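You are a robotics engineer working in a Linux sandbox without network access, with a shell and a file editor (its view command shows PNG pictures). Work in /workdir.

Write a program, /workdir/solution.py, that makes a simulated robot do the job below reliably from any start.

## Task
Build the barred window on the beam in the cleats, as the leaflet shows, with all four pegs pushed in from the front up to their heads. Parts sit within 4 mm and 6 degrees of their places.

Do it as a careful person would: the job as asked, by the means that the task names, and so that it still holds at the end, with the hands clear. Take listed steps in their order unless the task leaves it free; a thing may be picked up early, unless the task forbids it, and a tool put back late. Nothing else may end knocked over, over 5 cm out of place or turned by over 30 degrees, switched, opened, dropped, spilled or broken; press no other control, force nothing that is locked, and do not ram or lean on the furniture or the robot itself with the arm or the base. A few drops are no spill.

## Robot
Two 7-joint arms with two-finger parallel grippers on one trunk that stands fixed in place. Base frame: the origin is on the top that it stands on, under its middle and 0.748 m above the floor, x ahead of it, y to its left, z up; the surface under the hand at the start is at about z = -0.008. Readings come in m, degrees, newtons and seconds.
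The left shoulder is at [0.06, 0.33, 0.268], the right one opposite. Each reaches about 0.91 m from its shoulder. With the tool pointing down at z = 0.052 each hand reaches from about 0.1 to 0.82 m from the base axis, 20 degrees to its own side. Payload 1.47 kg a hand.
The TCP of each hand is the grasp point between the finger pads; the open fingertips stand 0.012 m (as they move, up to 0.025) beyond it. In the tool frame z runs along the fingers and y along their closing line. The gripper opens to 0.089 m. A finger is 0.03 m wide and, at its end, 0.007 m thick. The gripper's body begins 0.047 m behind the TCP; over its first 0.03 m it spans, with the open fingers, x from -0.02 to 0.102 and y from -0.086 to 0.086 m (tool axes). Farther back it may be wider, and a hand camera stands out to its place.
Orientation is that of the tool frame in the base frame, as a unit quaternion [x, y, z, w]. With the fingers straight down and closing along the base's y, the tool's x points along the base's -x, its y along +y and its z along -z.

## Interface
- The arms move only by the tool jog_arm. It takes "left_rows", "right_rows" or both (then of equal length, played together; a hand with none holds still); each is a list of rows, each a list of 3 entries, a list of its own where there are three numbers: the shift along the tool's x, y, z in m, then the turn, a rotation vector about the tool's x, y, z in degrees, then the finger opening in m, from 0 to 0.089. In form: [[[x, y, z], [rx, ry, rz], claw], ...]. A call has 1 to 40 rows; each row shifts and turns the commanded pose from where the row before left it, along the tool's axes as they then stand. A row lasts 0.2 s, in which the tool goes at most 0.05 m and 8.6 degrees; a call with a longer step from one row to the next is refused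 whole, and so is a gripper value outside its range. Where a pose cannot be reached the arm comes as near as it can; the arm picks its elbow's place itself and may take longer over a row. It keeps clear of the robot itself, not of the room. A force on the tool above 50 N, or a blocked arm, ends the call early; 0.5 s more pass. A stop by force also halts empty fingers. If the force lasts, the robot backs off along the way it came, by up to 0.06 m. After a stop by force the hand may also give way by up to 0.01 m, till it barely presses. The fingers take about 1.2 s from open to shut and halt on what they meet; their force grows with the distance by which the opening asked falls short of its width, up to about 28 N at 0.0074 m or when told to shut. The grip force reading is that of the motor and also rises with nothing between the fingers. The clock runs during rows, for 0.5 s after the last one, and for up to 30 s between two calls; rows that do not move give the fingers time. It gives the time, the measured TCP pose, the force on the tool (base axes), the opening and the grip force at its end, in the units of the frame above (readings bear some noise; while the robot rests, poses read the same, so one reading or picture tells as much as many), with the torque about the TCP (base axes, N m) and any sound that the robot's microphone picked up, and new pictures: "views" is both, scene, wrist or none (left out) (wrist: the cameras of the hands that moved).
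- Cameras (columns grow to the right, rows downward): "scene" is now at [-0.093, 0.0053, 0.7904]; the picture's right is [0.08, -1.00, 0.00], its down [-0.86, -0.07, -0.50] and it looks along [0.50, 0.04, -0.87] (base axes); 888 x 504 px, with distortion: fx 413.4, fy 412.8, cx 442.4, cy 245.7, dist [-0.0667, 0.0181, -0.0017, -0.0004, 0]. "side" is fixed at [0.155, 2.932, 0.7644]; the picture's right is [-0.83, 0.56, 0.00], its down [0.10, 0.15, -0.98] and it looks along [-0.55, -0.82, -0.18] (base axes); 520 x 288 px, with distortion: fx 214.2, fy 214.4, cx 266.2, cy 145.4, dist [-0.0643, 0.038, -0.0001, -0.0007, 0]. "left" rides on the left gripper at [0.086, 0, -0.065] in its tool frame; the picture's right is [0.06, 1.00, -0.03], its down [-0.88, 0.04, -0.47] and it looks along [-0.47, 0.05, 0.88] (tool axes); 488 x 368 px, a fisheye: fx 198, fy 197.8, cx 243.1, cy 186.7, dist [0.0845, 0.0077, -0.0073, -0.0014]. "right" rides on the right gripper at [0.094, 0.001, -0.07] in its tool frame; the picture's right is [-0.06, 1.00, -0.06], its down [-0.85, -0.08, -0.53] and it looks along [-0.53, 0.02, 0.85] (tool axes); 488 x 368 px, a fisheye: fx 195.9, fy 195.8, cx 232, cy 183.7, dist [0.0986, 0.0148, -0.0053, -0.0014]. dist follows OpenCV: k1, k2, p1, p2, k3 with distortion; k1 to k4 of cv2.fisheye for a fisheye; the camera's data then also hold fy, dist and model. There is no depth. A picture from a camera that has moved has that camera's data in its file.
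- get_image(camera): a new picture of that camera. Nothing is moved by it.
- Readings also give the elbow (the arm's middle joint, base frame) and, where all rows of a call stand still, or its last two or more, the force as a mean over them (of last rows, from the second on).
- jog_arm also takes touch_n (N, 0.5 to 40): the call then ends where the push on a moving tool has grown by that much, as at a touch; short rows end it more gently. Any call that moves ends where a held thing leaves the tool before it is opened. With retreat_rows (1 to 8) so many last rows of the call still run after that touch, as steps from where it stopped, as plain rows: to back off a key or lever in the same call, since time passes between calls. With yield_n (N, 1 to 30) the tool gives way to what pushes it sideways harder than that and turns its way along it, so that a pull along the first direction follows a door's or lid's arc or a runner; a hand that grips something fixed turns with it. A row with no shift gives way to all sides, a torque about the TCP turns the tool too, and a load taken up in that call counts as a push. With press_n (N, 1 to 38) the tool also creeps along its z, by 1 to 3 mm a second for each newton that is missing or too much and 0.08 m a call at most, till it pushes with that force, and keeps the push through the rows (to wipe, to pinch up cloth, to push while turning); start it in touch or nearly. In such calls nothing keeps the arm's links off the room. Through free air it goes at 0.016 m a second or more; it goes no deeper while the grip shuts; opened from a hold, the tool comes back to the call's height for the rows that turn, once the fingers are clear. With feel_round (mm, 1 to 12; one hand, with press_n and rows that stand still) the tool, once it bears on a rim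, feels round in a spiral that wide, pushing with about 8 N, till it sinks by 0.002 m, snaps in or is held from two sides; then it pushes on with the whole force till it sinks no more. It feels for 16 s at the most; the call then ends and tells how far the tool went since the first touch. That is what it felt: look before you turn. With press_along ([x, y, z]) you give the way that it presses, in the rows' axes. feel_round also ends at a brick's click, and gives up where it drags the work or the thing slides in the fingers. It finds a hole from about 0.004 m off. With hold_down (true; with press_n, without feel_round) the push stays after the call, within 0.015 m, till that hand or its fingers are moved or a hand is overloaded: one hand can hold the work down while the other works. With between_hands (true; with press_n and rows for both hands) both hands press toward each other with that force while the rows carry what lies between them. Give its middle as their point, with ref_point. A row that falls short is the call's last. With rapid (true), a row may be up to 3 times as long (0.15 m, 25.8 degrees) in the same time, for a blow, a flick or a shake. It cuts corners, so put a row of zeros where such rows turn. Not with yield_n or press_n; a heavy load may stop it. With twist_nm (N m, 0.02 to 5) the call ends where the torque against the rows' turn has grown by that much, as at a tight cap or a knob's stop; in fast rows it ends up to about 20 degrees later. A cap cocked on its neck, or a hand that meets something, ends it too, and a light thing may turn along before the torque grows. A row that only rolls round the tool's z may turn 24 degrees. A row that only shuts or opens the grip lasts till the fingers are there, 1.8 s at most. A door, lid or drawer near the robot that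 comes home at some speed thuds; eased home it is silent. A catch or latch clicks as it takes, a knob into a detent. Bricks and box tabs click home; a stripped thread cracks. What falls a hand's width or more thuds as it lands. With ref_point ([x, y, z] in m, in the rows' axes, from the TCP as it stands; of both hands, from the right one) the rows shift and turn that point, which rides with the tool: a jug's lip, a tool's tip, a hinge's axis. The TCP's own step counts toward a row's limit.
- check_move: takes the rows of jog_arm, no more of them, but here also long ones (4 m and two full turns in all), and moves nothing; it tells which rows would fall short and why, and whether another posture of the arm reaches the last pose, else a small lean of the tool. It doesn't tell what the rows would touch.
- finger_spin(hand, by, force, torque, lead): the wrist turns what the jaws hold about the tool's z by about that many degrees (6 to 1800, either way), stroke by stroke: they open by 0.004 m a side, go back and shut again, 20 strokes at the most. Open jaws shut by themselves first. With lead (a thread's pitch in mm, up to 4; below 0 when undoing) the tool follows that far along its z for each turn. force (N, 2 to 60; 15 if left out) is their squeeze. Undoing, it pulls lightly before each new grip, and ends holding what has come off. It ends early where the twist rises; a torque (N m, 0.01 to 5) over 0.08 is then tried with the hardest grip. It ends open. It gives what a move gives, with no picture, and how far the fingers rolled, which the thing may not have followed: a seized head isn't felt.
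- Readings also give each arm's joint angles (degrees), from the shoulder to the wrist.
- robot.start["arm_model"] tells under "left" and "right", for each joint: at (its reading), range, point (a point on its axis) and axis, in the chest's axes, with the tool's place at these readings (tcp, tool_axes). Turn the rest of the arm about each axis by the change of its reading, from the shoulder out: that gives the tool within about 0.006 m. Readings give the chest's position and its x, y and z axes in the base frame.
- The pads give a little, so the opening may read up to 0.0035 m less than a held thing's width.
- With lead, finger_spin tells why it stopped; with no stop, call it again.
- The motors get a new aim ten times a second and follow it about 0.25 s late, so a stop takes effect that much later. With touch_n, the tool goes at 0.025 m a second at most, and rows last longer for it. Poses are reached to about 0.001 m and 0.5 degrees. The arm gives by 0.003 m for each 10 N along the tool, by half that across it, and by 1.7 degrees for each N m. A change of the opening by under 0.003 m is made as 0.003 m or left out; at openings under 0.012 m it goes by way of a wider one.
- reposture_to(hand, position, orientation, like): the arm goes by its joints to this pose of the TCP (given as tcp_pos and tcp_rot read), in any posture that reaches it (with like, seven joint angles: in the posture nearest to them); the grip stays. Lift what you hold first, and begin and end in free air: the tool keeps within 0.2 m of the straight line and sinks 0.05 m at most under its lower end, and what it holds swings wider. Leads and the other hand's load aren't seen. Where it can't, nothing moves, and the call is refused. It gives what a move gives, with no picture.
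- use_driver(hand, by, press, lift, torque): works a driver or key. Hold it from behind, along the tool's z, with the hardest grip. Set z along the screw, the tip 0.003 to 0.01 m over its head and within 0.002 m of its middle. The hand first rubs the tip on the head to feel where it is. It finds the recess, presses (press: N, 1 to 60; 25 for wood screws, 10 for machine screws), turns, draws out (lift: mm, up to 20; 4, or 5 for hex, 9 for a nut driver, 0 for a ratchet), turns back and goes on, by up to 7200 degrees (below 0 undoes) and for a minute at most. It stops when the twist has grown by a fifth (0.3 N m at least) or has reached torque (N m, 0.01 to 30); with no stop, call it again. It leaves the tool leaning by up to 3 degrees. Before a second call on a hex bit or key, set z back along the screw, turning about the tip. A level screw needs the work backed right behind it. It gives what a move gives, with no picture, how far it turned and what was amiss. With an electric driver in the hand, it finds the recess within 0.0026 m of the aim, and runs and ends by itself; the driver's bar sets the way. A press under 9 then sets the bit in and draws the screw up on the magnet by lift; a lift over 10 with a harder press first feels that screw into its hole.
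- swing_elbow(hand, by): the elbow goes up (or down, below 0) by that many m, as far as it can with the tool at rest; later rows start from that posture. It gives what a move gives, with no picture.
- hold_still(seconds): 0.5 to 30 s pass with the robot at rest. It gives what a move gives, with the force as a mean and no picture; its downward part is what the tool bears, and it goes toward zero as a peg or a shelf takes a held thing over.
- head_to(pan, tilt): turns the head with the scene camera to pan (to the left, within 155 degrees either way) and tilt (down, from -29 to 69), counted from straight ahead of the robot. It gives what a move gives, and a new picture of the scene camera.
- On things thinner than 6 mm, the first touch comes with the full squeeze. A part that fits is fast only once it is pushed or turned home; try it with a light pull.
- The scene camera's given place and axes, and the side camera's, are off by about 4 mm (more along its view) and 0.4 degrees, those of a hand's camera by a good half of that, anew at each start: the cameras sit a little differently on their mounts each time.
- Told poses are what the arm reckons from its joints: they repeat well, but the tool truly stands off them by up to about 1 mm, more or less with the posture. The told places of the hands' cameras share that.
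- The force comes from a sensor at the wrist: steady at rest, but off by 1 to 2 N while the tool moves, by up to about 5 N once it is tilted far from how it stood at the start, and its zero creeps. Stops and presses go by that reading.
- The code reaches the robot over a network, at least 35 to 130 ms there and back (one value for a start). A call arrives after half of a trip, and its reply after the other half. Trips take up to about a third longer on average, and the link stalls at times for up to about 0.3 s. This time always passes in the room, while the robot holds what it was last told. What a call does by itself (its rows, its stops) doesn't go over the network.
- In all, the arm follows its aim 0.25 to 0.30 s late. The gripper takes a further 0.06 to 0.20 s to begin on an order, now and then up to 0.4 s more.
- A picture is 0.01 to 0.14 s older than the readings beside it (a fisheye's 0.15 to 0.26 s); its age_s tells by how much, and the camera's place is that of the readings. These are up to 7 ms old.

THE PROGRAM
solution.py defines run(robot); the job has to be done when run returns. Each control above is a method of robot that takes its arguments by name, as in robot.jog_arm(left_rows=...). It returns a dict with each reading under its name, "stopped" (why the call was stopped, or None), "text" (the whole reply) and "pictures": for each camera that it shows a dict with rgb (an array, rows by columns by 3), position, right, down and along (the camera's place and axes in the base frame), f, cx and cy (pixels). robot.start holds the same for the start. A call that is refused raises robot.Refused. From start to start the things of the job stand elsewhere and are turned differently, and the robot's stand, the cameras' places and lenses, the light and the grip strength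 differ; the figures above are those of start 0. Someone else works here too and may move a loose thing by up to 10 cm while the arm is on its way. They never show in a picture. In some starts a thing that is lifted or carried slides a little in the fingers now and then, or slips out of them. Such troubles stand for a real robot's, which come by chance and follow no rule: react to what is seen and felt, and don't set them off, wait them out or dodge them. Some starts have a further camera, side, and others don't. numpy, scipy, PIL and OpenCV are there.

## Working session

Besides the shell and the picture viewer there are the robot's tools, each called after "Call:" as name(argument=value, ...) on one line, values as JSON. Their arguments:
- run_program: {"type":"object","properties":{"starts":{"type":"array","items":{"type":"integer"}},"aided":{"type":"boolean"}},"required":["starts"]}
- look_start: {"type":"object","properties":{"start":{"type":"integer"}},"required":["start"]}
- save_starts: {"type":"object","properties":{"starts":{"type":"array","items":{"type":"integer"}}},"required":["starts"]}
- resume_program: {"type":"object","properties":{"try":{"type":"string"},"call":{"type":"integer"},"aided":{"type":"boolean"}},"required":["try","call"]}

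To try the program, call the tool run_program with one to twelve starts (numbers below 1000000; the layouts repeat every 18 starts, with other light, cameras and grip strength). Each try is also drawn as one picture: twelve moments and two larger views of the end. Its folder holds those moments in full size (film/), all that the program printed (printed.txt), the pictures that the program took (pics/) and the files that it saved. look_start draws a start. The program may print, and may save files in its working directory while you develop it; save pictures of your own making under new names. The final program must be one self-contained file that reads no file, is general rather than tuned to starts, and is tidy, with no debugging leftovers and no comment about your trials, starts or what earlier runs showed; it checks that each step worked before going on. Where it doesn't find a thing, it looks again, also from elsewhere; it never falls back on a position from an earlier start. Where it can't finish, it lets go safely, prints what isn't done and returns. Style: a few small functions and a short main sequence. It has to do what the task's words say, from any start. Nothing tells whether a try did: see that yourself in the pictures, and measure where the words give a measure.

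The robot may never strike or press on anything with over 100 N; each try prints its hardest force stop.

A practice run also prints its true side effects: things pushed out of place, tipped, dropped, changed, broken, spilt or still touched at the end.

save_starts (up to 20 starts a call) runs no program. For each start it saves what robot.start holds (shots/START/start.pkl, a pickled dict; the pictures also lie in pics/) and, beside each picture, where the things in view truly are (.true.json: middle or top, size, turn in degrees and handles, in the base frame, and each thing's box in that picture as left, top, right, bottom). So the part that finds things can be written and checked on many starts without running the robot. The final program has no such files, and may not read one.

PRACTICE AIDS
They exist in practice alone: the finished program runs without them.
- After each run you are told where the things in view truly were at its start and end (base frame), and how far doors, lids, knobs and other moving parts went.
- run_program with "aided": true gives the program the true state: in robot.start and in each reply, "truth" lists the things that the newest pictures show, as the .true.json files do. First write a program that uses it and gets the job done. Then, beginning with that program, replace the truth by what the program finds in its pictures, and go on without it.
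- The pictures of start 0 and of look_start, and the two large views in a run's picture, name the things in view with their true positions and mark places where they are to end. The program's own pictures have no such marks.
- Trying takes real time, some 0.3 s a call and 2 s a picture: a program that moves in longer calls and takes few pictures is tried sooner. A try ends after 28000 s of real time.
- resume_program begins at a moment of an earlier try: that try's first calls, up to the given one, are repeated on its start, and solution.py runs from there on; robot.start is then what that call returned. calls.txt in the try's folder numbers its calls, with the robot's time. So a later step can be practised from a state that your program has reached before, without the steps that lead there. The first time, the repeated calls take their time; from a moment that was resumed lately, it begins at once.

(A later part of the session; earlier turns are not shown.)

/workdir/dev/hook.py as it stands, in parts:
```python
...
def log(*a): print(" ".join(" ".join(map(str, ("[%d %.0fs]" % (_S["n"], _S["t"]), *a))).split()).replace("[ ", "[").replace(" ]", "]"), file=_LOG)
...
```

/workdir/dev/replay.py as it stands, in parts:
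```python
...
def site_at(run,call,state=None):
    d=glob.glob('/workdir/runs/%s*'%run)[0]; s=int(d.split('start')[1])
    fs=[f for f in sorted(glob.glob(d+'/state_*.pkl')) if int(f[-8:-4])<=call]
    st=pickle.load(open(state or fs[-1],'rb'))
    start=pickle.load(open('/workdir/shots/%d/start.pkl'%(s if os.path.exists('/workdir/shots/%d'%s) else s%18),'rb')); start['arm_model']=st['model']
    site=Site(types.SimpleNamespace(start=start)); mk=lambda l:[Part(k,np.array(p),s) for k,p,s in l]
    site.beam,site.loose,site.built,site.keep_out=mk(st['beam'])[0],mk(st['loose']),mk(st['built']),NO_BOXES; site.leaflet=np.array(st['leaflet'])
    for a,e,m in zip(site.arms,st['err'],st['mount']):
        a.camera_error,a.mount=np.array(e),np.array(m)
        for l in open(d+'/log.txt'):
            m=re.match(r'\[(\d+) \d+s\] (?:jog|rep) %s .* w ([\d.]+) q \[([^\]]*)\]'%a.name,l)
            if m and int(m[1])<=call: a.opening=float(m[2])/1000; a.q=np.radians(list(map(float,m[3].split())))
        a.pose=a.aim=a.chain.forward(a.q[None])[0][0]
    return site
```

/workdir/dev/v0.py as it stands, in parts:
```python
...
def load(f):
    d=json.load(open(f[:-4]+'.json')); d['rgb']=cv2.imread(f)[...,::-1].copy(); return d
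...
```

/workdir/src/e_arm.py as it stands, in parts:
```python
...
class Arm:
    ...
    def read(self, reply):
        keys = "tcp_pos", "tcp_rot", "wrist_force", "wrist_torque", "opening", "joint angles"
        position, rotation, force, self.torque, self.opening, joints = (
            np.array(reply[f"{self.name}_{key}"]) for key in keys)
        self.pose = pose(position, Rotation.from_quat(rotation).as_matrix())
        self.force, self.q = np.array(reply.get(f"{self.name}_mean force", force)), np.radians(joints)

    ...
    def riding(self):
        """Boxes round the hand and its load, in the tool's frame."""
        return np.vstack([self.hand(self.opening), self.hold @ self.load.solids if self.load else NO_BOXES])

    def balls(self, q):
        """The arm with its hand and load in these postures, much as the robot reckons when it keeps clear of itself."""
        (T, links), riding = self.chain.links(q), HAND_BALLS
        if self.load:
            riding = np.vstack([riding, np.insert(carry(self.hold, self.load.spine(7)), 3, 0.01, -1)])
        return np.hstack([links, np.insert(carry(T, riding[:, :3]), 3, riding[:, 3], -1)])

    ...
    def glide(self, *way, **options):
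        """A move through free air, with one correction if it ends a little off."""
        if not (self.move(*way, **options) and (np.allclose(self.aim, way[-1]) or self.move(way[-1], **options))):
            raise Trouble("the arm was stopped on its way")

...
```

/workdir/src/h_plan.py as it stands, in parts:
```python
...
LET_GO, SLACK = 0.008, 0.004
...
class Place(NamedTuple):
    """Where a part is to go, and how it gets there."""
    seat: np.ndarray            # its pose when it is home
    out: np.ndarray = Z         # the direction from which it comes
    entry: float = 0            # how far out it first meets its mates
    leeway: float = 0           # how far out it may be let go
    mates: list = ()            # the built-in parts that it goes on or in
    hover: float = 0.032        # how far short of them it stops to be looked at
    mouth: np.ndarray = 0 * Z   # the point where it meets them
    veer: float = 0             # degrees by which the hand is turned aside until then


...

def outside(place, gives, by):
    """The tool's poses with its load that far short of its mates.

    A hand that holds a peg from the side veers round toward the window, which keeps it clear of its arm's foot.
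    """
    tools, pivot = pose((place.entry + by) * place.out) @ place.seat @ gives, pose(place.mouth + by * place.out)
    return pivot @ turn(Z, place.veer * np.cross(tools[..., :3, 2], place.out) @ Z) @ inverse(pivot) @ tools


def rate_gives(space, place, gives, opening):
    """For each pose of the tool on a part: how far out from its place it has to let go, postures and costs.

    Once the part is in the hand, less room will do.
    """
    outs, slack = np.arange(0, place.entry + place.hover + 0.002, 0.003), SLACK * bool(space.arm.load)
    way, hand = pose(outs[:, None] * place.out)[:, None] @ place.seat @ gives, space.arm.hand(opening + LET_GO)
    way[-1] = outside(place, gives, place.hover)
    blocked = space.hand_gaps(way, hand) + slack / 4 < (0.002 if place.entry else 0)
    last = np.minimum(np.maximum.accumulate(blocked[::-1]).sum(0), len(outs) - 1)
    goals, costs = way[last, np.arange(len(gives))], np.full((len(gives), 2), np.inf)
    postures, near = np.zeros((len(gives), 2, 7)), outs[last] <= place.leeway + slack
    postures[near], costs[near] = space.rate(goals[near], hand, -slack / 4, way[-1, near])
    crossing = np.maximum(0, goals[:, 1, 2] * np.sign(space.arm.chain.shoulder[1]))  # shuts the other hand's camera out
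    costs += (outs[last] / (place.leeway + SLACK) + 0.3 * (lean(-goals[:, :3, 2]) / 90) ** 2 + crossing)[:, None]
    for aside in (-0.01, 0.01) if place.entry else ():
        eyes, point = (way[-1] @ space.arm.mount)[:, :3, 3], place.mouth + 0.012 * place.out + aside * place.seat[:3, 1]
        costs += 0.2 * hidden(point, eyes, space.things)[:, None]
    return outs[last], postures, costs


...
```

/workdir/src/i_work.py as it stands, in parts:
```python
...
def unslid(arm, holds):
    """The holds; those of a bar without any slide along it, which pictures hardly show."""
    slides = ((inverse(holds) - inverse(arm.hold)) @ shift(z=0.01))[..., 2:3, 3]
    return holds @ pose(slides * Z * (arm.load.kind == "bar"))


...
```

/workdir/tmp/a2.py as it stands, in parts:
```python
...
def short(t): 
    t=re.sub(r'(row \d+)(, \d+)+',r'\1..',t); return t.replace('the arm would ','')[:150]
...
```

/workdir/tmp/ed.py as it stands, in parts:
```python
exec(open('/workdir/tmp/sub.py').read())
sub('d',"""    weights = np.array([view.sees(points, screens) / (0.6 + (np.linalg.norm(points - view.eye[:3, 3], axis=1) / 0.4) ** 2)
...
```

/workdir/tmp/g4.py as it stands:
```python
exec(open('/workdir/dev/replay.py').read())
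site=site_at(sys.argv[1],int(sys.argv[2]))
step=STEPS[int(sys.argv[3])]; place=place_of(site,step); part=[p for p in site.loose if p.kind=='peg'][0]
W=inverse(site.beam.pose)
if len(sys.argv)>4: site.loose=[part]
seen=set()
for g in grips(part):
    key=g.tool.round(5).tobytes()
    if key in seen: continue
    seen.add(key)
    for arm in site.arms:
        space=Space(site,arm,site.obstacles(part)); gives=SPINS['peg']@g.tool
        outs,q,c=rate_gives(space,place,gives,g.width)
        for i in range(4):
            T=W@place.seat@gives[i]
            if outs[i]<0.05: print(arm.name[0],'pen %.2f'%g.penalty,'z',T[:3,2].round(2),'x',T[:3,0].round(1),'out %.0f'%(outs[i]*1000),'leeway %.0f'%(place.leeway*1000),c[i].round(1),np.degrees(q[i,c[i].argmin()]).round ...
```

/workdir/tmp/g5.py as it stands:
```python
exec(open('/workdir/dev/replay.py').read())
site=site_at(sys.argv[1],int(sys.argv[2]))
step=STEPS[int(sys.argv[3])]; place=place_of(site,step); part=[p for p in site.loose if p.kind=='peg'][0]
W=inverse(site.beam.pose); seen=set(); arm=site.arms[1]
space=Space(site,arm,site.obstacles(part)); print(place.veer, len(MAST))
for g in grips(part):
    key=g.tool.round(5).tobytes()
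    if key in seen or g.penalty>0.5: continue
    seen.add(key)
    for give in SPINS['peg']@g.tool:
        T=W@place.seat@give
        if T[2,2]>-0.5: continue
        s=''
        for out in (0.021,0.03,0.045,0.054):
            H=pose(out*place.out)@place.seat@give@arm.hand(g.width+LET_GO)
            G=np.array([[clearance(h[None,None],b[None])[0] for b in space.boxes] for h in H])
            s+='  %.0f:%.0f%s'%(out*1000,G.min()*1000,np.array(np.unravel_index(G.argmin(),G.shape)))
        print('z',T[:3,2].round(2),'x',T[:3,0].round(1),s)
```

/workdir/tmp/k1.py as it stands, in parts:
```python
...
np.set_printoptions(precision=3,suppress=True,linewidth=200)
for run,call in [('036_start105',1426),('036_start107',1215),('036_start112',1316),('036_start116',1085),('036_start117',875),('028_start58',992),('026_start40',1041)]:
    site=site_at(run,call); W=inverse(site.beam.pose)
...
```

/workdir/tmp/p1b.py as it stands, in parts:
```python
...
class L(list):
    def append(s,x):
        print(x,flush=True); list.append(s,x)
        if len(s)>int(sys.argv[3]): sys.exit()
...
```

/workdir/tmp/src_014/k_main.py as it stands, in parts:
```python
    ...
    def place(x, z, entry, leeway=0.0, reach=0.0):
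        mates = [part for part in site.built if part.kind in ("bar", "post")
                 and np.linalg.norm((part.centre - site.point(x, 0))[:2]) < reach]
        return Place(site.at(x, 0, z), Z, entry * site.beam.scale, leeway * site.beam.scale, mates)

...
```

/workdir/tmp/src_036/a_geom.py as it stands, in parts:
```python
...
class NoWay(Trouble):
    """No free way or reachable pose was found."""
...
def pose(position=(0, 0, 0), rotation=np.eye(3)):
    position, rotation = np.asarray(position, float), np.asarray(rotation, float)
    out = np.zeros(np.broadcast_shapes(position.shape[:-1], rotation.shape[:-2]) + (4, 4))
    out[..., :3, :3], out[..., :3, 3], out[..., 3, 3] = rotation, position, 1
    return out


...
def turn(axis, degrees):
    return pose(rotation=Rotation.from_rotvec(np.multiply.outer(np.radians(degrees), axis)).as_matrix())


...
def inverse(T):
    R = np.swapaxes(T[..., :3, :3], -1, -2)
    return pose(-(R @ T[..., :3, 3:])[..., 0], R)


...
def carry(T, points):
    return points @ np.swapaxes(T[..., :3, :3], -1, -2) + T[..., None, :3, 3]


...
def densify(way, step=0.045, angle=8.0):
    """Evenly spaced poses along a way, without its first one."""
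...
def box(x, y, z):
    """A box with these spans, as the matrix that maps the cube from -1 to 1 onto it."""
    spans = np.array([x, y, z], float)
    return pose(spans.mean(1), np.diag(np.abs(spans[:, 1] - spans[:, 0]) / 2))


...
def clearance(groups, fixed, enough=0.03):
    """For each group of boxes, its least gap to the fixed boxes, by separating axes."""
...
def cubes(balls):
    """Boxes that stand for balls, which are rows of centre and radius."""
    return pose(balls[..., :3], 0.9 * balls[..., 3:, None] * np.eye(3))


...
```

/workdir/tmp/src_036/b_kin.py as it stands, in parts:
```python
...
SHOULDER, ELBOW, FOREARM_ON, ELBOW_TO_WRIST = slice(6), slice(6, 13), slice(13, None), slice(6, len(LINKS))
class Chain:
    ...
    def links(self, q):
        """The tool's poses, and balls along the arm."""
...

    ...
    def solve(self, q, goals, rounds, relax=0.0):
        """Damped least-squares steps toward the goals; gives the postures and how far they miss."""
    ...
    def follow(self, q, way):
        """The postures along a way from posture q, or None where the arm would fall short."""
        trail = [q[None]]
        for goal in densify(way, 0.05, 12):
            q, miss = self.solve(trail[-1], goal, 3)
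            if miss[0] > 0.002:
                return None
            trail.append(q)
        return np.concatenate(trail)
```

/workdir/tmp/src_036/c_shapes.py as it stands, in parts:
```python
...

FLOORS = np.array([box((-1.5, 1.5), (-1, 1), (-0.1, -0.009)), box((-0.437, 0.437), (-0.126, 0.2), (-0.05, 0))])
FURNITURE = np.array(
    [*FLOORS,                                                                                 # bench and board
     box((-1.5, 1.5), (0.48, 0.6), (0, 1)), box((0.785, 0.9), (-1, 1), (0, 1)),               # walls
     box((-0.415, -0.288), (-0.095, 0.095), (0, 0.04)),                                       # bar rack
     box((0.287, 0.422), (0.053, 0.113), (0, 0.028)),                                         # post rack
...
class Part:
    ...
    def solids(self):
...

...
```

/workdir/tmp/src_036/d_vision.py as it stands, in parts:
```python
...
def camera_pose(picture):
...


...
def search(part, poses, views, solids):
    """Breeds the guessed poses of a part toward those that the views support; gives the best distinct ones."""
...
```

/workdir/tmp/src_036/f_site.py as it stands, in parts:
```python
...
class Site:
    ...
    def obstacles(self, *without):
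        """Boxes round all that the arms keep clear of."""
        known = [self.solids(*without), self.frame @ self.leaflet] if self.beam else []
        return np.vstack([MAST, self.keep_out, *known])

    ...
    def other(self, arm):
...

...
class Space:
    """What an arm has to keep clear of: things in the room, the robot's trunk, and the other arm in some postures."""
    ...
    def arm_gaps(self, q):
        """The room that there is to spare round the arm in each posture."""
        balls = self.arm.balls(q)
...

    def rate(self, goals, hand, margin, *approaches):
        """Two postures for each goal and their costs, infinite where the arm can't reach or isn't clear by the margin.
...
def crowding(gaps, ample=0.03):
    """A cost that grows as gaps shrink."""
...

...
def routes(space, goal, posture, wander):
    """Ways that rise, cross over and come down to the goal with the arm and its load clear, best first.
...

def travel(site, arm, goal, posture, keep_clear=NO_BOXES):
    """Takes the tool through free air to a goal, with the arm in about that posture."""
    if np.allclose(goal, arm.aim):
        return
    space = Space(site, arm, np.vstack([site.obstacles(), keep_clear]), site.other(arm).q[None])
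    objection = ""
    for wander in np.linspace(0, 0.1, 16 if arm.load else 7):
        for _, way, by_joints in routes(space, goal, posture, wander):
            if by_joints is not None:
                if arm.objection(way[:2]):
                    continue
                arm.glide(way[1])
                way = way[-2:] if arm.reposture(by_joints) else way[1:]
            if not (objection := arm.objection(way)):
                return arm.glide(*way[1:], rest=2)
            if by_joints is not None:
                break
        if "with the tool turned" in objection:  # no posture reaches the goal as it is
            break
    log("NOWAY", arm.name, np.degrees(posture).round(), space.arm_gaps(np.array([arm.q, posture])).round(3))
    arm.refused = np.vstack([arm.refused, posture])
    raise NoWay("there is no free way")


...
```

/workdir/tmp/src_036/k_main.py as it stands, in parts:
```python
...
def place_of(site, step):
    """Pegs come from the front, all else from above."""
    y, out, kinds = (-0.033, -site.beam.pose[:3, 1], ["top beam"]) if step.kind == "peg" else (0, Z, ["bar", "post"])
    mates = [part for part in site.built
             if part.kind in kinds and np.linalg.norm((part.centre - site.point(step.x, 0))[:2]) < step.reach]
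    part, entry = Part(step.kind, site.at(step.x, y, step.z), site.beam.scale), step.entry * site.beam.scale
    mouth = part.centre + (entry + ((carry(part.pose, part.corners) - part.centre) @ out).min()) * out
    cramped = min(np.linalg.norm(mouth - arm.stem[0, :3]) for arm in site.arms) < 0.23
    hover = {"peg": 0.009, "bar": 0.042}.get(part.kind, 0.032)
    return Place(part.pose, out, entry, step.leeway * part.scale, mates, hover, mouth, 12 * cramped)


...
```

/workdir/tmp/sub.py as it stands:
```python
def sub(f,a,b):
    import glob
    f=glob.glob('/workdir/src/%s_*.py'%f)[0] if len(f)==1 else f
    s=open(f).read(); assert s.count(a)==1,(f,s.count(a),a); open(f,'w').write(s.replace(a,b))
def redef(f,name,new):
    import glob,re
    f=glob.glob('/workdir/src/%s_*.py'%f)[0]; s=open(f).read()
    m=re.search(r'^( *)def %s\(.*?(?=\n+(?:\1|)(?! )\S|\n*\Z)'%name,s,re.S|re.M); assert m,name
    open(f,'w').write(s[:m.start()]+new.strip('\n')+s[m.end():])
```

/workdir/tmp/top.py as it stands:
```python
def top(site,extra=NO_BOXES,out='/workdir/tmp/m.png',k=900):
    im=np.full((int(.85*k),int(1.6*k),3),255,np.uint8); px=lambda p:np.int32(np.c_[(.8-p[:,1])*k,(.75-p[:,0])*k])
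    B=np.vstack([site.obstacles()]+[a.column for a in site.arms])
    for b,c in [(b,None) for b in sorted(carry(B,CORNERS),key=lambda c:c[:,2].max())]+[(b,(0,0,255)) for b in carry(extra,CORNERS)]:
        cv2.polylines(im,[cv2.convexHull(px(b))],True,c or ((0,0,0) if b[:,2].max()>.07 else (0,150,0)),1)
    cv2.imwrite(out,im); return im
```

```bash
cd /workdir && cat > tmp/k4.py <<'EOF'
exec(open('/workdir/dev/replay.py').read())
import copy
np.set_printoptions(precision=3,suppress=True,linewidth=200)
def fine(ch,q,way):
    c=copy.copy(ch); c.low=ch.low-0.058; c.high=ch.high+0.058; c.low[3]=-0.1; t=[q[None]]
    for g in densify(way,0.022,4): t.append(c.solve(t[-1],g,6)[0])
    return np.concatenate(t)
for run,call in [('036_start105',1426),('036_start107',1215)]:
    l=[l for l in open('/workdir/runs/%s/log.txt'%run) if l.startswith('[%d '%call)][0]; k=' right ' in l[:30]
    s1=site_at(run,call); W=s1.beam.pose; T=inverse(W)@s1.arms[k].pose
    e,r=[np.array(list(map(float,g.split()))) for g in re.search(r' e \[(.*?)\] \[(.*?)\]',l).groups()]
    goal=W@pose(T[:3,3]-e/1000,Rotation.from_rotvec(-np.radians(r)).as_matrix()@T[:3,:3])
    site=site_at(run,call-1); arm=site.arms[k]
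    space=Space(site,arm,site.obstacles(),site.other(arm).q[None])
    q,c=space.rate(goal[None],arm.riding(),0.015); p=q[0,c[0].argmin()]; print(run,np.degrees(arm.q).round(),'->',np.degrees(p).round()); n=0
    for rep in range(25):
     for w in np.linspace(0,0.1,7)[1:]:
      R=routes(space,goal,p,w)
      if R:
        cost,way,bj=R[0]
        if bj is not None: print('bj',end=' '); break
        t=arm.chain.follow(arm.q,way); f=fine(arm.chain,arm.q,way); el=arm.chain.links(t)[1][:,ELBOW,:3]
        print('\nw %.2f cost %4.0f rows %d'%(w,cost,len(densify(way,0.045))),'elbow step %.3f'%np.linalg.norm(np.diff(el,axis=0),axis=-1).max(),'q4 %.0f'%np.degrees(t[:,3].max()),'end',np.degrees(t[-1]).round(),'room %.3f fine %.3f'%(space.arm_gaps(t).min(),space.arm_gaps(f).min()),'dev %.0f'%np.degrees(abs(f[-1]-t[-1]).max()),end=' '); break
    print()
EOF
OMP_NUM_THREADS=1 python tmp/k4.py | sed 's/\. / /g; s/  */ /g'| tail -50
```

```text
w 0.03 cost 281 rows 29 elbow step 0.044 q4 175 end [ 94 -30 21 166 -50 83 137.] room 0.016 fine 0.016 dev 0 
w 0.03 cost 146 rows 23 elbow step 0.045 q4 178 end [100 -29 15 166 -51 85 139.] room 0.005 fine -0.001 dev 32 
w 0.03 cost 214 rows 32 elbow step 0.025 q4 172 end [ 87 -32 27 167 -48 80 135.] room 0.004 fine 0.004 dev 0 
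w 0.03 cost 225 rows 25 elbow step 0.018 q4 175 end [ 91 -31 23 166 -49 82 136.] room 0.019 fine 0.019 dev 0 
w 0.05 cost 252 rows 30 elbow step 0.048 q4 178 end [103 -29 12 166 -52 86 139.] room 0.010 fine -0.000 dev 31 
w 0.03 cost 390 rows 30 elbow step 0.026 q4 174 end [ 88 -32 26 167 -48 80 135.] room 0.003 fine 0.003 dev 0 
w 0.03 cost 417 rows 26 elbow step 0.043 q4 169 end [ 84 -33 31 167 -46 78 134.] room -0.006 fine -0.006 dev 0 
w 0.03 cost 210 rows 24 elbow step 0.018 q4 173 end [ 90 -31 25 166 -48 81 136.] room 0.012 fine 0.012 dev 0 
w 0.05 cost 171 rows 30 elbow step 0.072 q4 178 end [ 90 -31 25 166 -48 81 136.] room 0.009 fine 0.009 dev 12 
w 0.05 cost 240 rows 31 elbow step 0.023 q4 178 end [101 -29 14 166 -51 85 139.] room 0.017 fine 0.017 dev 8 
w 0.10 cost 203 rows 35 elbow step 0.067 q4 178 end [ 90 -31 25 166 -48 81 136.] room 0.001 fine -0.018 dev 35 
w 0.03 cost 326 rows 31 elbow step 0.044 q4 178 end [ 98 -29 16 166 -51 84 138.] room 0.007 fine 0.007 dev 4 
w 0.05 cost 180 rows 28 elbow step 0.048 q4 178 end [102 -29 12 166 -52 86 139.] room 0.018 fine 0.012 dev 11 
w 0.03 cost 229 rows 27 elbow step 0.061 q4 178 end [ 95 -30 19 166 -50 83 137.] room 0.021 fine 0.021 dev 5 
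w 0.05 cost 182 rows 28 elbow step 0.032 q4 177 end [ 83 -33 32 167 -46 78 133.] room 0.008 fine 0.008 dev 0 
w 0.07 cost 375 rows 29 elbow step 0.027 q4 171 end [ 73 -38 42 168 -41 73 128.] room 0.012 fine 0.011 dev 0 
w 0.05 cost 466 rows 30 elbow step 0.038 q4 171 end [ 95 -30 19 166 -50 83 137.] room 0.004 fine 0.004 dev 0 
w 0.05 cost 275 rows 37 elbow step 0.038 q4 178 end [110 -28 5 165 -54 89 141.] room -0.002 fine -0.002 dev 22 
w 0.05 cost 290 rows 35 elbow step 0.029 q4 169 end [103 -29 12 166 -52 86 139.] room 0.004 fine 0.003 dev 0 
w 0.05 cost 180 rows 28 elbow step 0.030 q4 178 end [100 -29 14 166 -51 85 139.] room 0.015 fine 0.015 dev 12 
w 0.03 cost 231 rows 27 elbow step 0.027 q4 172 end [ 88 -32 26 167 -48 80 135.] room 0.008 fine 0.008 dev 0 
w 0.03 cost 207 rows 26 elbow step 0.023 q4 178 end [ 93 -30 22 166 -49 82 137.] room 0.017 fine 0.017 dev 2 
036_start107 [134 -49 6 160 8 94 6.] -> [ 87 -26 -16 159 8 88 -161.]

w 0.02 cost 191 rows 20 elbow step 0.038 q4 171 end [ 135 -54 -65 158 -17 91 -128.] room 0.012 fine 0.012 dev 0 
w 0.02 cost 187 rows 21 elbow step 0.024 q4 162 end [ 143 -71 -72 157 -26 97 -114.] room 0.021 fine 0.021 dev 0 
w 0.02 cost 186 rows 20 elbow step 0.028 q4 161 end [ 143 -71 -72 157 -26 97 -114.] room 0.023 fine 0.023 dev 0 
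w 0.02 cost 242 rows 20 elbow step 0.028 q4 161 end [ 144 -74 -73 157 -27 99 -111.] room 0.020 fine 0.018 dev 0 
w 0.02 cost 183 rows 22 elbow step 0.040 q4 164 end [ 141 -65 -70 157 -23 95 -118.] room 0.023 fine 0.023 dev 0 
w 0.02 cost 199 rows 21 elbow step 0.021 q4 165 end [ 142 -68 -72 157 -24 96 -116.] room 0.014 fine 0.014 dev 0 
w 0.02 cost 199 rows 22 elbow step 0.030 q4 160 end [ 143 -72 -73 157 -26 98 -113.] room 0.023 fine 0.023 dev 0 
w 0.02 cost 223 rows 23 elbow step 0.033 q4 162 end [ 144 -72 -73 157 -26 98 -113.] room 0.012 fine 0.012 dev 0 
w 0.02 cost 182 rows 20 elbow step 0.023 q4 164 end [ 143 -71 -72 157 -26 97 -114.] room 0.023 fine 0.023 dev 0 
w 0.02 cost 187 rows 22 elbow step 0.040 q4 161 end [ 143 -70 -72 157 -25 97 -114.] room 0.023 fine 0.023 dev 0 
w 0.02 cost 196 rows 22 elbow step 0.037 q4 160 end [ 140 -63 -70 157 -22 94 -120.] room 0.023 fine 0.023 dev 0 
w 0.02 cost 179 rows 22 elbow step 0.035 q4 160 end [ 143 -71 -72 157 -26 97 -114.] room 0.023 fine 0.023 dev 0 
w 0.02 cost 182 rows 21 elbow step 0.025 q4 162 end [ 142 -69 -72 157 -25 97 -115.] room 0.021 fine 0.021 dev 0 
w 0.02 cost 182 rows 20 elbow step 0.023 q4 160 end [ 144 -73 -73 157 -27 98 -113.] room 0.023 fine 0.023 dev 0 
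w 0.02 cost 194 rows 20 elbow step 0.018 q4 163 end [ 140 -64 -70 157 -22 94 -120.] room 0.020 fine 0.020 dev 0 
w 0.02 cost 177 rows 20 elbow step 0.020 q4 161 end [ 142 -69 -72 157 -25 96 -116.] room 0.023 fine 0.023 dev 0 
w 0.02 cost 208 rows 22 elbow step 0.040 q4 160 end [ 143 -70 -72 157 -25 97 -115.] room 0.023 fine 0.023 dev 0 
w 0.02 cost 183 rows 22 elbow step 0.048 q4 161 end [ 143 -72 -73 157 -26 98 -113.] room 0.022 fine 0.022 dev 0 
w 0.02 cost 184 rows 22 elbow step 0.038 q4 160 end [ 142 -68 -71 157 -24 96 -116.] room 0.021 fine 0.021 dev 0 
w 0.02 cost 206 rows 22 elbow step 0.043 q4 160 end [ 144 -73 -73 157 -27 98 -112.] room 0.020 fine 0.020 dev 0 
w 0.02 cost 239 rows 36 elbow step 0.053 q4 160 end [ 144 -73 -73 157 -27 98 -112.] room 0.023 fine 0.018 dev 1 
w 0.02 cost 205 rows 20 elbow step 0.030 q4 160 end [ 144 -74 -73 157 -27 99 -112.] room 0.017 fine 0.017 dev 0 
w 0.02 cost 185 rows 20 elbow step 0.024 q4 167 end [ 140 -63 -70 157 -22 94 -120.] room 0.022 fine 0.022 dev 0 
w 0.02 cost 208 rows 23 elbow step 0.051 q4 161 end [ 144 -75 -73 157 -27 99 -111.] room 0.015 fine 0.015 dev 0 
w 0.02 cost 188 rows 20 elbow step 0.024 q4 164 end [ 142 -69 -72 157 -25 97 -115.] room 0.019 fine 0.019 dev 0 
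```

```bash
cd /workdir && cat > tmp/wall.py <<'EOF'
exec(open('/workdir/dev/replay.py').read())
ims=[]
for run in ['036_start105','036_start116','036_start117','036_start112','036_start101','036_start110']:
    site=site_at(run,300); s=int(run.split('start')[1])%18
    p=pickle.load(open('/workdir/shots/%d/start.pkl'%s,'rb'))['pictures']['scene']
    C=camera_pose(p); K=np.array([[p['f'],0,p['cx']],[0,p['fy'],p['cy']],[0,0,1]])
    xs,ys=np.meshgrid(np.arange(0.6,0.9,0.001),np.arange(0.55,-0.3,-0.002))
    P=carry(inverse(C)@site.beam.pose,np.stack([xs,ys,0*xs-0.009],-1).reshape(-1,3))
    uv=cv2.projectPoints(P,np.zeros(3),np.zeros(3),K,np.array(p['dist'],float))[0].reshape(*xs.shape,2).astype(np.float32)
    im=cv2.remap(p['rgb'][...,::-1].copy(),uv[...,0],uv[...,1],cv2.INTER_LINEAR); im=cv2.convertScaleAbs(im,alpha=2)
    for x in (0.7,0.75,0.8): im[::6,int((x-0.6)*1000)]=(0,255,0)
    im[::3,int((0.785*site.beam.scale-0.6)*1000)]=(0,0,255)
    cv2.putText(im,'%d s%.3f'%(s,site.beam.scale),(3,14),0,0.5,(255,255,255)); ims.append(im)
cv2.imwrite('/workdir/tmp/m.png',np.hstack(ims))
EOF
OMP_NUM_THREADS=1 python tmp/wall.py
```

```text
(no output)
```

View /workdir/tmp/m.png

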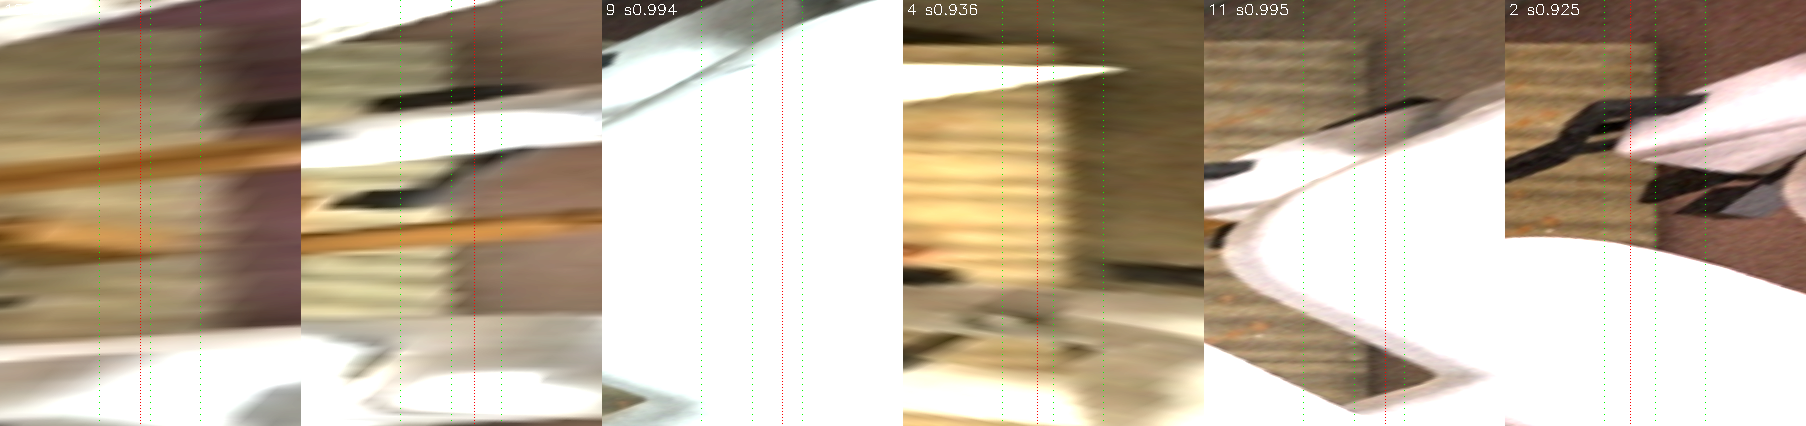

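```bash
cd /workdir && grep -n "FURNITURE\|ELBOW\|\.follow(\|arm_gaps" src/*.py | cut -c1-170; grep -n "def densify" -A14 src/a_geom.py; grep -n "def twist" -A5 src/a_geom.py; grep -n "def turn" -A5 src/a_geom.py; (cd tmp && cp ../dev/lib.py /dev/null; head -8 ../dev/lib.py)
```

```text
src/b_kin.py:9:SHOULDER, ELBOW, FOREARM_ON, ELBOW_TO_WRIST = slice(6), slice(6, 13), slice(13, None), slice(6, len(LINKS))
src/c_shapes.py:105:FURNITURE = np.array(
src/f_site.py:35:        return np.vstack([self.frame @ FURNITURE] + [part.boxes() for part in self.parts(*without)])
src/f_site.py:67:            links = np.vstack(cubes(other.balls(postures)[:, ELBOW_TO_WRIST]))
src/f_site.py:73:    def arm_gaps(self, q):
src/f_site.py:78:        return np.minimum(own - 0.02, clearance(cubes(balls[:, ELBOW_TO_WRIST]), self.things, 0.045) - 0.015)
src/f_site.py:91:            room = self.arm_gaps(postures[i, j])
src/f_site.py:94:                room = np.where(miss < 0.002, np.minimum(room, self.arm_gaps(q)), -1)
src/f_site.py:129:    gaps = np.minimum(space.hand_gaps(chain.forward(postures)[0], riding), space.arm_gaps(postures))
src/f_site.py:157:            trail = arm.chain.follow(arm.q, way) if by_joints is None else np.vstack([arm.q, crossing, posture])
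src/f_site.py:158:            if trail is not None and (room := space.arm_gaps(trail)).min() > min(-0.01, room[0] - 0.003):
src/f_site.py:183:    log("NOWAY", arm.name, np.degrees(posture).round(), space.arm_gaps(np.array([arm.q, posture])).round(3))
src/f_site.py:207:            elbow_room = ball_gaps(arm.balls(postures[fine])[:, ELBOW], space.balls)
95:def densify(way, step=0.045, angle=8.0):
96-    """Evenly spaced poses along a way, without its first one."""
97-    out = []
98-    for A, B in zip(way, way[1:]):
99-        distance, degrees = apart(A, B)
100-        count = int(max(distance / step, degrees / angle)) + 1
101-        share = np.arange(1, count + 1)[:, None] / count
102-        out.append(pose(A[:3, 3] + share * (B[:3, 3] - A[:3, 3]),
103-                        A[:3, :3] @ Rotation.from_rotvec(share * rotvec(inverse(A) @ B)).as_matrix()))
104-    return np.concatenate(out)
105-
106-
107-def box(x, y, z):
108-    """A box with these spans, as the matrix that maps the cube from -1 to 1 onto it."""
109-    spans = np.array([x, y, z], float)
62:def twist(v):
63-    """The pose made of a shift v[:3] and a rotation vector v[3:]."""
64-    return pose(v[..., :3], Rotation.from_rotvec(v[..., 3:].reshape(-1, 3)).as_matrix().reshape(*v.shape[:-1], 3, 3))
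65-
66-
67-def inverse(T):
58:def turn(axis, degrees):
59-    return pose(rotation=Rotation.from_rotvec(np.multiply.outer(np.radians(degrees), axis)).as_matrix())
60-
61-
62-def twist(v):
63-    """The pose made of a shift v[:3] and a rotation vector v[3:]."""
import glob,pickle,time,types,sys,os
exec(compile(''.join(open(f).read() for f in sorted(glob.glob('/workdir/src/*.py'))),'SRC','exec'))
sys.path.insert(0,'/workdir/dev')
import truth as TR
np.set_printoptions(precision=4,suppress=True,linewidth=200)
def mkviews(dumps,arms=None):
    arms=arms or {n:types.SimpleNamespace(name=n,camera_error=np.zeros(6)) for n in ('left','right')}
    return [View(d['picture'],arms[d['arm']],d['hands']) for d in dumps],arms
```

```bash
cd /workdir && python - <<'EOF'
exec(open('/workdir/tmp/sub.py').read())
sub('c','''     box((-1.5, 1.5), (0.48, 0.6), (0, 1)), box((0.785, 0.9), (-1, 1), (0, 1)),               # walls
''','')
sub('c','''FLOORS = np.array(''','''WALLS = np.array([box((-1.5, 1.5), (0.455, 0.6), (0, 1)), box((0.74, 0.9), (-1, 1), (0, 1))])
FLOORS = np.array(''')
sub('f','[self.solids(*without), self.frame @ self.leaflet] if','[self.solids(*without), self.frame @ self.leaflet, self.beam.pose @ WALLS] if')
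sub('b','slice(6), slice(6, 13),','slice(6), slice(6, 12),')
sub('b','''or None where the arm would fall short."""
        trail = [q[None]]''','''or None where the arm would fall short or fold right up."""
        trail, folded = [q[None]], max(self.high[3] - 0.09, q[3])''')
sub('b','if miss[0] > 0.002:','if miss[0] > 0.002 or q[0, 3] > folded:')
sub('f','''        return np.minimum(own - 0.02, clearance(cubes(balls[:, ELBOW_TO_WRIST]), self.things, 0.045) - 0.015)
''','''        balls[:, ELBOW, 3] += 0.035  # the arm picks its elbow's place itself
        return np.minimum(own - 0.02, clearance(cubes(balls[:, ELBOW_TO_WRIST]), self.things, 0.045) - 0.015)

    def trail_cost(self, trail):
        """How crowded a run of postures is; infinite if there is none, or if it takes the arm too near something."""
        if trail is None or (room := self.arm_gaps(trail)).min() < min(-0.01, room[0] - 0.003):
            return np.inf
        return crowding(room[1:]).max()
''')
sub('f','''            if trail is not None and (room := space.arm_gaps(trail)).min() > min(-0.01, room[0] - 0.003):
                cost = (1 + 30 * crowding(gaps)).sum() + 100 * crowding(room[1:]).max() + 10 * (by_joints is not None)
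                found.append(''','''            cost = (1 + 30 * crowding(gaps)).sum() + 100 * space.trail_cost(trail) + 10 * (by_joints is not None)
            if cost < np.inf:
                found.append(''')
sub('f','''def travel(site''','''def go_along(space, way):
    """Follows a way in legs, each only if it is clear from the posture that the arm has taken by then."""
    arm, goals = space.arm, densify(way)
    legs = np.array_split(goals, len(goals) // 9 + 1)
    for leg in legs:
        if leg is not legs[0] and np.isinf(space.trail_cost(arm.chain.follow(arm.q, [arm.aim, *leg]))):
            log("TROUBLE", "ASTRAY")
            raise NoWay("the arm has swung out of its way")
        arm.glide(*leg, rest=2 * (leg is legs[-1]))


def travel(site''')
sub('f','return arm.glide(*way[1:], rest=2)','return go_along(space, way)')
sub('h','''    veer: float = 0             # degrees by which the hand is turned aside until then''','''    veer: tuple = (0, 0)        # degrees by which the hand is turned aside, or up, until then''')
redef('h','outside','''
def outside(place, gives, by):
    """The tool's poses with its load that far short of its mates.

    A hand with a peg veers round toward the window, which keeps it clear of its arm's foot or of the mast.
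    """
    tools, pivot = pose((place.entry + by) * place.out) @ place.seat @ gives, pose(place.mouth + by * place.out)
    aside = turn(Z, place.veer[0] * np.cross(tools[..., :3, 2], place.out) @ Z)
    up = turn(across := np.cross(place.out, Z), place.veer[1] * tools[..., :3, 1] @ across)
    return pivot @ aside @ up @ inverse(pivot) @ tools
''')
sub('h','''    outs, slack = np.arange(0, place.entry + place.hover + 0.002, 0.003), SLACK * bool(space.arm.load)
''','''    outs, slack = np.arange(0, max(place.entry, 0.03) + 0.002, 0.003), SLACK * bool(space.arm.load)
''')
sub('k','''    cramped = min(np.linalg.norm(mouth - arm.stem[0, :3]) for arm in site.arms) < 0.23
''','''    to_foot, to_mast = min(np.linalg.norm(mouth - arm.stem[0, :3]) for arm in site.arms), np.linalg.norm(mouth)
''')
sub('k','''    hover = {"peg": 0.009, "bar": 0.042}.get(part.kind, 0.032)
''','''    hover, veer = {"peg": 0.009, "bar": 0.042}.get(part.kind, 0.032), (12 * (to_foot < 0.23), 7 * (to_mast < 0.29))
''')
sub('k','mouth, 12 * cramped)','mouth, veer)')
EOF
awk 'length>120' src/*.py; export OMP_NUM_THREADS=1; python tmp/g4.py 036_start112 1094 16 | grep -v "inf inf"; python tmp/g4.py 036_start112 786 15 | grep -v "inf inf"; python tmp/g5.py 036_start112 786 15 | head -11 | grep "x \[-0\.  *-[01]"
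```

```text
    log("locate", kind, round(best(found)[0], 2), best(found)[1] and (inverse(site.beam.pose) @ best(found)[1].pose)[:3, 2:].T.ravel().round(3))
    log("take", part.kind, round(score, 2), ((part.pose - was)[:3, 3] * 1000).round(1), round(apart(was, part.pose)[1], 1)); dump(views, [part], "t")
    note(site, views, [arm.load.moved(arm.pose @ hold), site.beam, *mates], arm, arm.load.moved(arm.pose @ hold), support, [], np.array(drifts or [0 * Z]))
    log("out", round(out * 1000, 1), "of", round(place.entry * 1000), "goal", round((goal @ arm.hold - place.seat)[:3, 3] @ place.out * 1000), force)
    log("BOARD", round(support, 2), ((inverse(site.beam.pose) @ beam.pose)[:2, 3] * 1000).round(1), round(apart(slid, UPRIGHT)[1], 2))
    log("SEEN", part.kind, round(support, 2), views and ((inverse(place.seat) @ seen)[:3, 3] * 1000).round(1), views and np.degrees(rotvec(inverse(place.seat) @ seen)).round(1)); dump(views, [part.moved(seen), site.beam], "c")
l pen 0.08 z [ 0.    0.21 -0.98] x [-0.  -1.  -0.2] out 30 leeway 31 [1.7 inf] [ 69.   5.  -1. 148. -27.  24. -96.]
r pen 0.08 z [ 0.    0.21 -0.98] x [-0.  -1.  -0.2] out 30 leeway 31 [1.7 inf] [ 63.  -4.   1. 158. -28.  25. -82.]
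l pen 0.33 z [ 0.    0.21 -0.98] x [-0.  -1.  -0.2] out 30 leeway 31 [1.7 inf] [ 69.   4.  -1. 148. -26.  24. -96.]
r pen 0.33 z [ 0.    0.21 -0.98] x [-0.  -1.  -0.2] out 30 leeway 31 [1.7 inf] [ 64.  -5.   1. 158. -27.  26. -83.]
l pen 1.35 z [-0.79 -0.   -0.62] x [-0.6 -0.   0.8] out 21 leeway 31 [5.7 inf] [  37.   65.   59.   84.  -52.  117. -172.]
r pen 1.35 z [-0.79 -0.   -0.62] x [-0.6 -0.   0.8] out 21 leeway 31 [3.1 inf] [  43.   -7.    1.  171.  131.   40. -165.]
l pen 1.35 z [ 0.79 -0.   -0.62] x [ 0.6 -0.   0.8] out 21 leeway 31 [1.8 6. ] [ -27.    3.    1.  158.   46.   64. -163.]
z [-0.  0. -1.] x [-0. -1. -0.]   21:-29[ 2 27]  30:-20[ 2 27]  45:-5[ 2 27]  54:4[ 2 27]
z [ 0.    0.21 -0.98] x [-0.  -1.  -0.2]   21:-6[ 2 27]  30:3[ 2 27]  45:17[ 3 56]  54:8[ 3 56]
z [-0.   -0.21 -0.98] x [-0.  -1.   0.2]   21:-46[ 1 45]  30:-38[ 1 45]  45:-34[ 2 27]  54:-25[ 2 27]
z [ 0.    0.34 -0.94] x [-0.  -0.9 -0.3]   21:10[ 2 27]  30:16[4 6]  45:7[ 3 56]  54:-2[ 3 56]
z [-0.   -0.34 -0.94] x [-0.  -0.9  0.3]   21:-61[ 1 45]  30:-65[ 1 45]  45:-51[ 1 45]  54:-42[ 1 45]
```

```bash
cd /workdir && export OMP_NUM_THREADS=1; (python tmp/fake.py 0 1 2 3 036_start112 5 6 7 8 > tmp/fa.txt 2>&1 &) ; timeout 570 python tmp/fake.py 9 10 11 12 13 14 15 16 17 > tmp/fb.txt 2>&1; cat tmp/fa.txt tmp/fb.txt | cut -c1-700
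```

```text
0 n=19: | 16pe R3.6(14,20) NL NL NR | 18pe R3.2(6,0) 95s
1 n=19: | 15pe L12.9(26,25,g2.2)stop~7 NL !there is no free way L14.4(26,25,g2.2)stop~7 NL !there is no free way L14.9(26,25,g2.2)stop L5.4(52,52,g1.3)~8 | 16pe R4.4(52,52,g1.3) | 17pe L4.0(14,0) | 18pe R2.1(10,12)x NR 154s
2 n=19: | 2ba R2.1(1,0)stop L0.7(1,0) STOP | 3ba L0.4(0,0)x | 6ba L0.3(0,0)x NR | 8co R2.0(2,0) rx | 16pe L3.1(13,12)xxx | 18pe R2.9(13,12)xxxx STOP !the arm was stopped on its wayxxx 104s
3 n=19: | 4ba L1.0(15,15)x | 6ba L0.2(1,0) NR | 9co L1.5(1,0)~3 NR | 11co R1.5(14,15) NL | 18pe R2.6(16,12)x 123s
9 n=19: | 0po R0.4(0,0)x NL | 3ba R0.2(0,0)x | 4ba L0.3(0,0)x | 6ba L0.3(0,0)x NR | 12co R3.2(45,45) | 15pe L3.2(11,12)~6 | 16pe R7.1(19,20)stop R3.9(52,52,g1.3)xxx !ASTRAY rx STOP~11 NLx NLxxx NL | 17pe L2.5(12,12)x NL !there is no free way L3.1(12,12) | 18pe R4.2(15,0)~8 NR 234s
10 n=19: | 0po R0.1(0,0) NL | 15pe L3.3(19,20)~4 | 17pe L2.1(14,12)xx NL | 18pe L2.5(20,12)xxx NR 191s
```

```bash
cd /workdir && export OMP_NUM_THREADS=1; (python tmp/fake.py 11 12 13 14 15 16 17 > tmp/fb.txt 2>&1 &) ; cat src/g_survey.py; sleep 560; cat tmp/fa.txt tmp/fb.txt | tail -n +5 | cut -c1-700
```

```text
# ---------------------------------------------------------------- finding the parts

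KIT = {  # how many there are, and the part of the bench where they are looked for first
    "top beam": (1, (-0.03, 0.03), (0.07, 0.12)), "post": (2, (0.2, 0.65), (-0.2, 0.3)),
    "strap": (2, (-0.22, 0.22), (0.13, 0.2)), "bar": (6, (-0.45, -0.25), (-0.12, 0.12)),
    "collar": (4, (0, 0.55), (-0.33, 0.08)), "peg": (4, (-0.16, 0.16), (-0.13, -0.04))}
RACKS = {"bar": grid((-0.316, -0.386), (-0.065, 0, 0.065), [0.1]), "post": grid((0.32, 0.389), [0.083], [0.106])}
OVERVIEW = [((0.42, 0.1), (0.1, 0.3, -1)), ((-0.3, 0.03), (-0.4, 0.2, -1)), ((0.05, 0.08), (0.4, 0.2, -1)),
            ((0.12, -0.2), (0.2, -0.5, -1)), ((-0.3, 0), (0.5, -0.1, -1)), ((0.45, -0.15), (-0.2, -0.4, -1)),
            ((0.22, -0.17), (-0.1, -0.4, -1)), ((0.35, 0.05), (0.6, 0, -1)), ((0.3, 0.08), (-0.6, 0, -1))]
SURE, LIKELY = 0.55, 0.38


def level(part, mm, degrees):
    """A part's freedom to move along and about the base frame's axes."""
    return pose(part.centre), spread(mm, degrees)


def find_beam(site):
    views = [site.view(arm) for arm in site.arms]
    for y in (0.15, -0.15, 0.35, -0.35, 0, None):
        score, beam = best(map(spot_beam, views))
        if score > 0.45 and fit([(beam, *level(beam, 8, (0, 0, 2)))], views, (), (5, 4, 3, 2, 1.5), True)[0] > 0.55:
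            site.beam = beam
            return
        if y is not None:
            views += look_at(site, site.nearer((0, y)), np.array([0.33, y, 0]), 0.4, (0.2, 0, -1))
    raise Trouble("the bottom beam was not found")


def overview(site):
    """Views of the whole bench."""
    return [view for spot, sight in OVERVIEW
            for view in look_at(site, site.arms[spot[0] > 0.15], site.point(*spot), 0.36, sight)]


def close_ups(site):
    """Views of the beam from four sides with each hand."""
    views = []
    for arm, side in zip(site.arms, SIDES):
        make_room(site, arm)
        for x, sight in ((0.05, (0, 0.6, -1)), (0, (0.7, 0, -1)), (-0.05, (0, -0.6, -1)), (0, (-0.7, 0, -1))):
            views += look_at(site, arm, site.point(x * side, -0.03, 0.03), 0.17, sight)
    return views


def calibrate(site, views):
    fit([(site.beam, *level(site.beam, 8, (0, 0, 2)))], views, site.loose, FAR, calibrate=True)


def find_leaflet(site, views):
    """Finds where along the back of the board the white leaflet stands."""
    xs = np.arange(-0.4, 0.401, 0.01)
    points = carry(site.frame @ shift(y=0.262) @ turn(X, -28), grid(xs, [0], np.arange(0.02, 0.2, 0.01)))
    white, count = 0, 1
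    for view in views:
        seen, grey = view.sees(points, NO_BOXES), view.picture["rgb"].min(2)
        u, v = np.rint(view.project(points)[0].T * seen).astype(int)
        white += (seen * grey[v, u] / np.percentile(grey, 98)).reshape(len(xs), -1).sum(1)
        count += seen.reshape(len(xs), -1).sum(1)
    site.leaflet = leaflet(xs[np.convolve(white / count, np.ones(45), "same").argmax()], 0.24)


def doubted(site, part):
    """How often a part of this kind was believed to be there and could not be taken."""
    return sum(clearance(part.boxes()[None], old.boxes())[0] < 0 for old in site.doubted if old.kind == part.kind)


def locate(site, kind, region, views, fallen=False):
    """Searches a region (a flat box) in the views for one more part of a kind; gives a score and the best guess."""
    def trial(guess):
        score = confirm(guess, views, site.parts(), level(guess, 4, 5), evidence=1.2 * len(part.edges))
        perch = carry(guess.pose, part.corners)[:, 2].min() - site.beam.centre[2]
        score *= 0.85 ** min(doubted(site, guess), 2)
        free = clearance(guess.cores()[None], np.vstack([solids, shift(z=0.02) @ MAST]))[0] > -0.003
        return (score - np.clip(3 * (perch - 0.015), 0, 0.1)) * free, guess

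    part, found = Part(kind, None, site.beam.scale), []
    solids = np.vstack([site.solids(), MAST] + [arm.column for arm in site.arms])
    for _ in range(3):
        area = region
        for _ in range(2):
            spots = carry(area, RANDOM.uniform(-1, 1, (18000, 3)) * RANDOM.choice([1, 1, 1, 1, 0.2], (18000, 1)))
            score, guess = best(map(trial, search(part, resting_poses(part, spots, solids, fallen), views, solids)))
            area = pose(guess.centre, 0.03 * np.eye(3)) if guess else region
            found.append((score, guess))
        if best(found)[0] > SURE + 0.15 * fallen:
            break
    log("locate", kind, round(best(found)[0], 2), best(found)[1] and (inverse(site.beam.pose) @ best(found)[1].pose)[:3, 2:].T.ravel().round(3))
    return best(found)


def in_racks(site, kind, views):
    """The parts of a kind, other than the known ones, that the views show in their rack."""
    parts = [Part(kind, site.at(*hole), site.beam.scale) for hole in RACKS.get(kind, ())]
    return [part for part in parts if min(np.linalg.norm(part.centre - other.centre) for other in site.parts()) > 0.02
            and confirm(part, views, site.parts(), level(part, (3, 3, 1), 1.5)) > 0.28]


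def missing(site, kind):
    return KIT[kind][0] - sum(part.kind == kind for part in site.parts())


def locate_all(site, kinds, views):
    for kind in kinds:
        while missing(site, kind):
            score, part = locate(site, kind, site.frame @ box(*KIT[kind][1:], (0, 0)), views)
            if score < LIKELY:
                break
            site.loose.append(part)


def survey(site):
    """Finds the beam and the loose parts, and calibrates the hand cameras on the beam."""
    find_beam(site)
    views = overview(site)
    calibrate(site, views)
    find_leaflet(site, views)
    for kind in RACKS:
        site.loose += in_racks(site, kind, views)
    locate_all(site, ("top beam", "post"), views)
    site.keep_out = UNSURVEYED if missing(site, "post") or missing(site, "bar") else shift(z=-0.17) @ UNSURVEYED
    views += close_ups(site)
    calibrate(site, views)
    for part in site.loose:
        part.scale = site.beam.scale
        confirm(part, views, site.parts(part), level(part, 3, 2))
    locate_all(site, KIT, views)
    site.keep_out = NO_BOXES
    site.lost = [Part(kind, site.at(*np.mean(KIT[kind][1:], 1), 0), site.beam.scale)
                 for kind in KIT for _ in range(missing(site, kind))]


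def look_round(site, spot, distance):
    """Views of a spot from three sides."""
    sights = turn(Z, RANDOM.uniform(0, 120) + np.arange(0, 360, 120))[:, :3, :3] @ (0.6, 0, -1)
    make_room(site, site.nearer(spot))
    return sum((look_at(site, site.nearer(spot), spot, distance, sight) for sight in sights), [])


def look_for(site, lost):
    """Looks for a part that has moved or fallen: first round where it was, then all over the bench."""
    near, anywhere = pose(lost.centre, 0.17 * np.eye(3)), site.frame @ box((-0.7, 0.7), (-0.4, 0.35), (0, 0))
    site.keep_out = np.vstack([site.keep_out, shift(z=-0.16) @ UNSURVEYED] + [lost.boxes()] * (lost in site.doubted))
    views, found = look_round(site, lost.centre * (1, 1, 0), 0.2 + 1.5 * min(lost.corners.max(), 0.12)), []
    for attempt, region in enumerate((near, near, anywhere, anywhere)):
        if attempt == 2:
            views += overview(site)
        found += [(1, part) for part in in_racks(site, lost.kind, views) if doubted(site, part) < 2]
        score, part = locate(site, lost.kind, region, views, fallen=True)
        if score > 0.22 and best(found)[0] < 1:
            views += look_round(site, part.centre, 0.13 + 0.5 * part.corners.max())
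            found.append(locate(site, lost.kind, pose(part.centre, 0.04 * np.eye(3)), views, fallen=True))
        if best(found)[0] > SURE - 0.1 * (lost.kind == "peg"):
            break
    site.keep_out, (score, part) = NO_BOXES, best(found)
    dump(views, [part] if part else [], "l")
    if score > 0.8 * LIKELY:
        site.lost.remove(lost)
        site.loose.append(part)
        while clearance(part.cores()[None], site.frame @ site.leaflet)[0] < 0:
            site.leaflet = shift(y=0.003) @ site.leaflet @ np.diag([0.99, 1, 1, 1])
036_start112 n=19: | 2ba L1.8(0,0)stop L0.4(1,0) NR | 5ba L0.2(1,0)x | 9co L1.8(15,15)~8 | 15pe L7.2(14,12)stop L4.5(52,52,g1.3) | 16pe L3.0(14,12)xx | 17pe L2.5(5,0)x NL NL NL NL NL NL NL NL NL NL NL | 18pe R2.4(13,12) NL NL 203s
5 n=19: | 2ba L2.1(15,15)stop L0.6(0,0) STOP | 4ba L0.3(0,0)x | 5ba L0.4(0,0)x | 6ba L0.3(0,0) NR | 7ba L0.8(0,0)xxx | 12co R5.4(7,90,g1.1) | 16pe L3.1(12,12) | 18pe R3.4(13,0)~8 NR 244s
6 n=19: | 1po L4.6(0,0,g1.9)stop L1.8(60,30) | 11co L1.4(14,15)xxxx | 12co L1.5(18,15)~7 FAIL | 16pe R3.1(20,20) | 17pe R3.3(13,0) 135s
11 n=19: | 3ba R0.2(0,0)x | 14to L0.6(0,0) STOP | 15pe L2.2(10,20)~8 NL !there is no free way L3.4(13,12) | 16pe R4.3(39,52,g1.3)~9 NL~8 NLxxx NL~8 NLxxx | 18pe R3.8(10,0) 197s
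12 n=19: | 11co R1.3(2,0)xx | 12co L2.1(19,15) STOP !the arm was stopped on its way L2.4(19,15) STOP !the arm was stopped on its way L2.5(19,15) STOP FAIL | 17pe R2.0(3,0) rxx | 18pe R2.0(6,12)~4  113s
13 n=19: | 4ba L0.2(0,0) NR | 17pe L1.8(2,0)xx 93s
```

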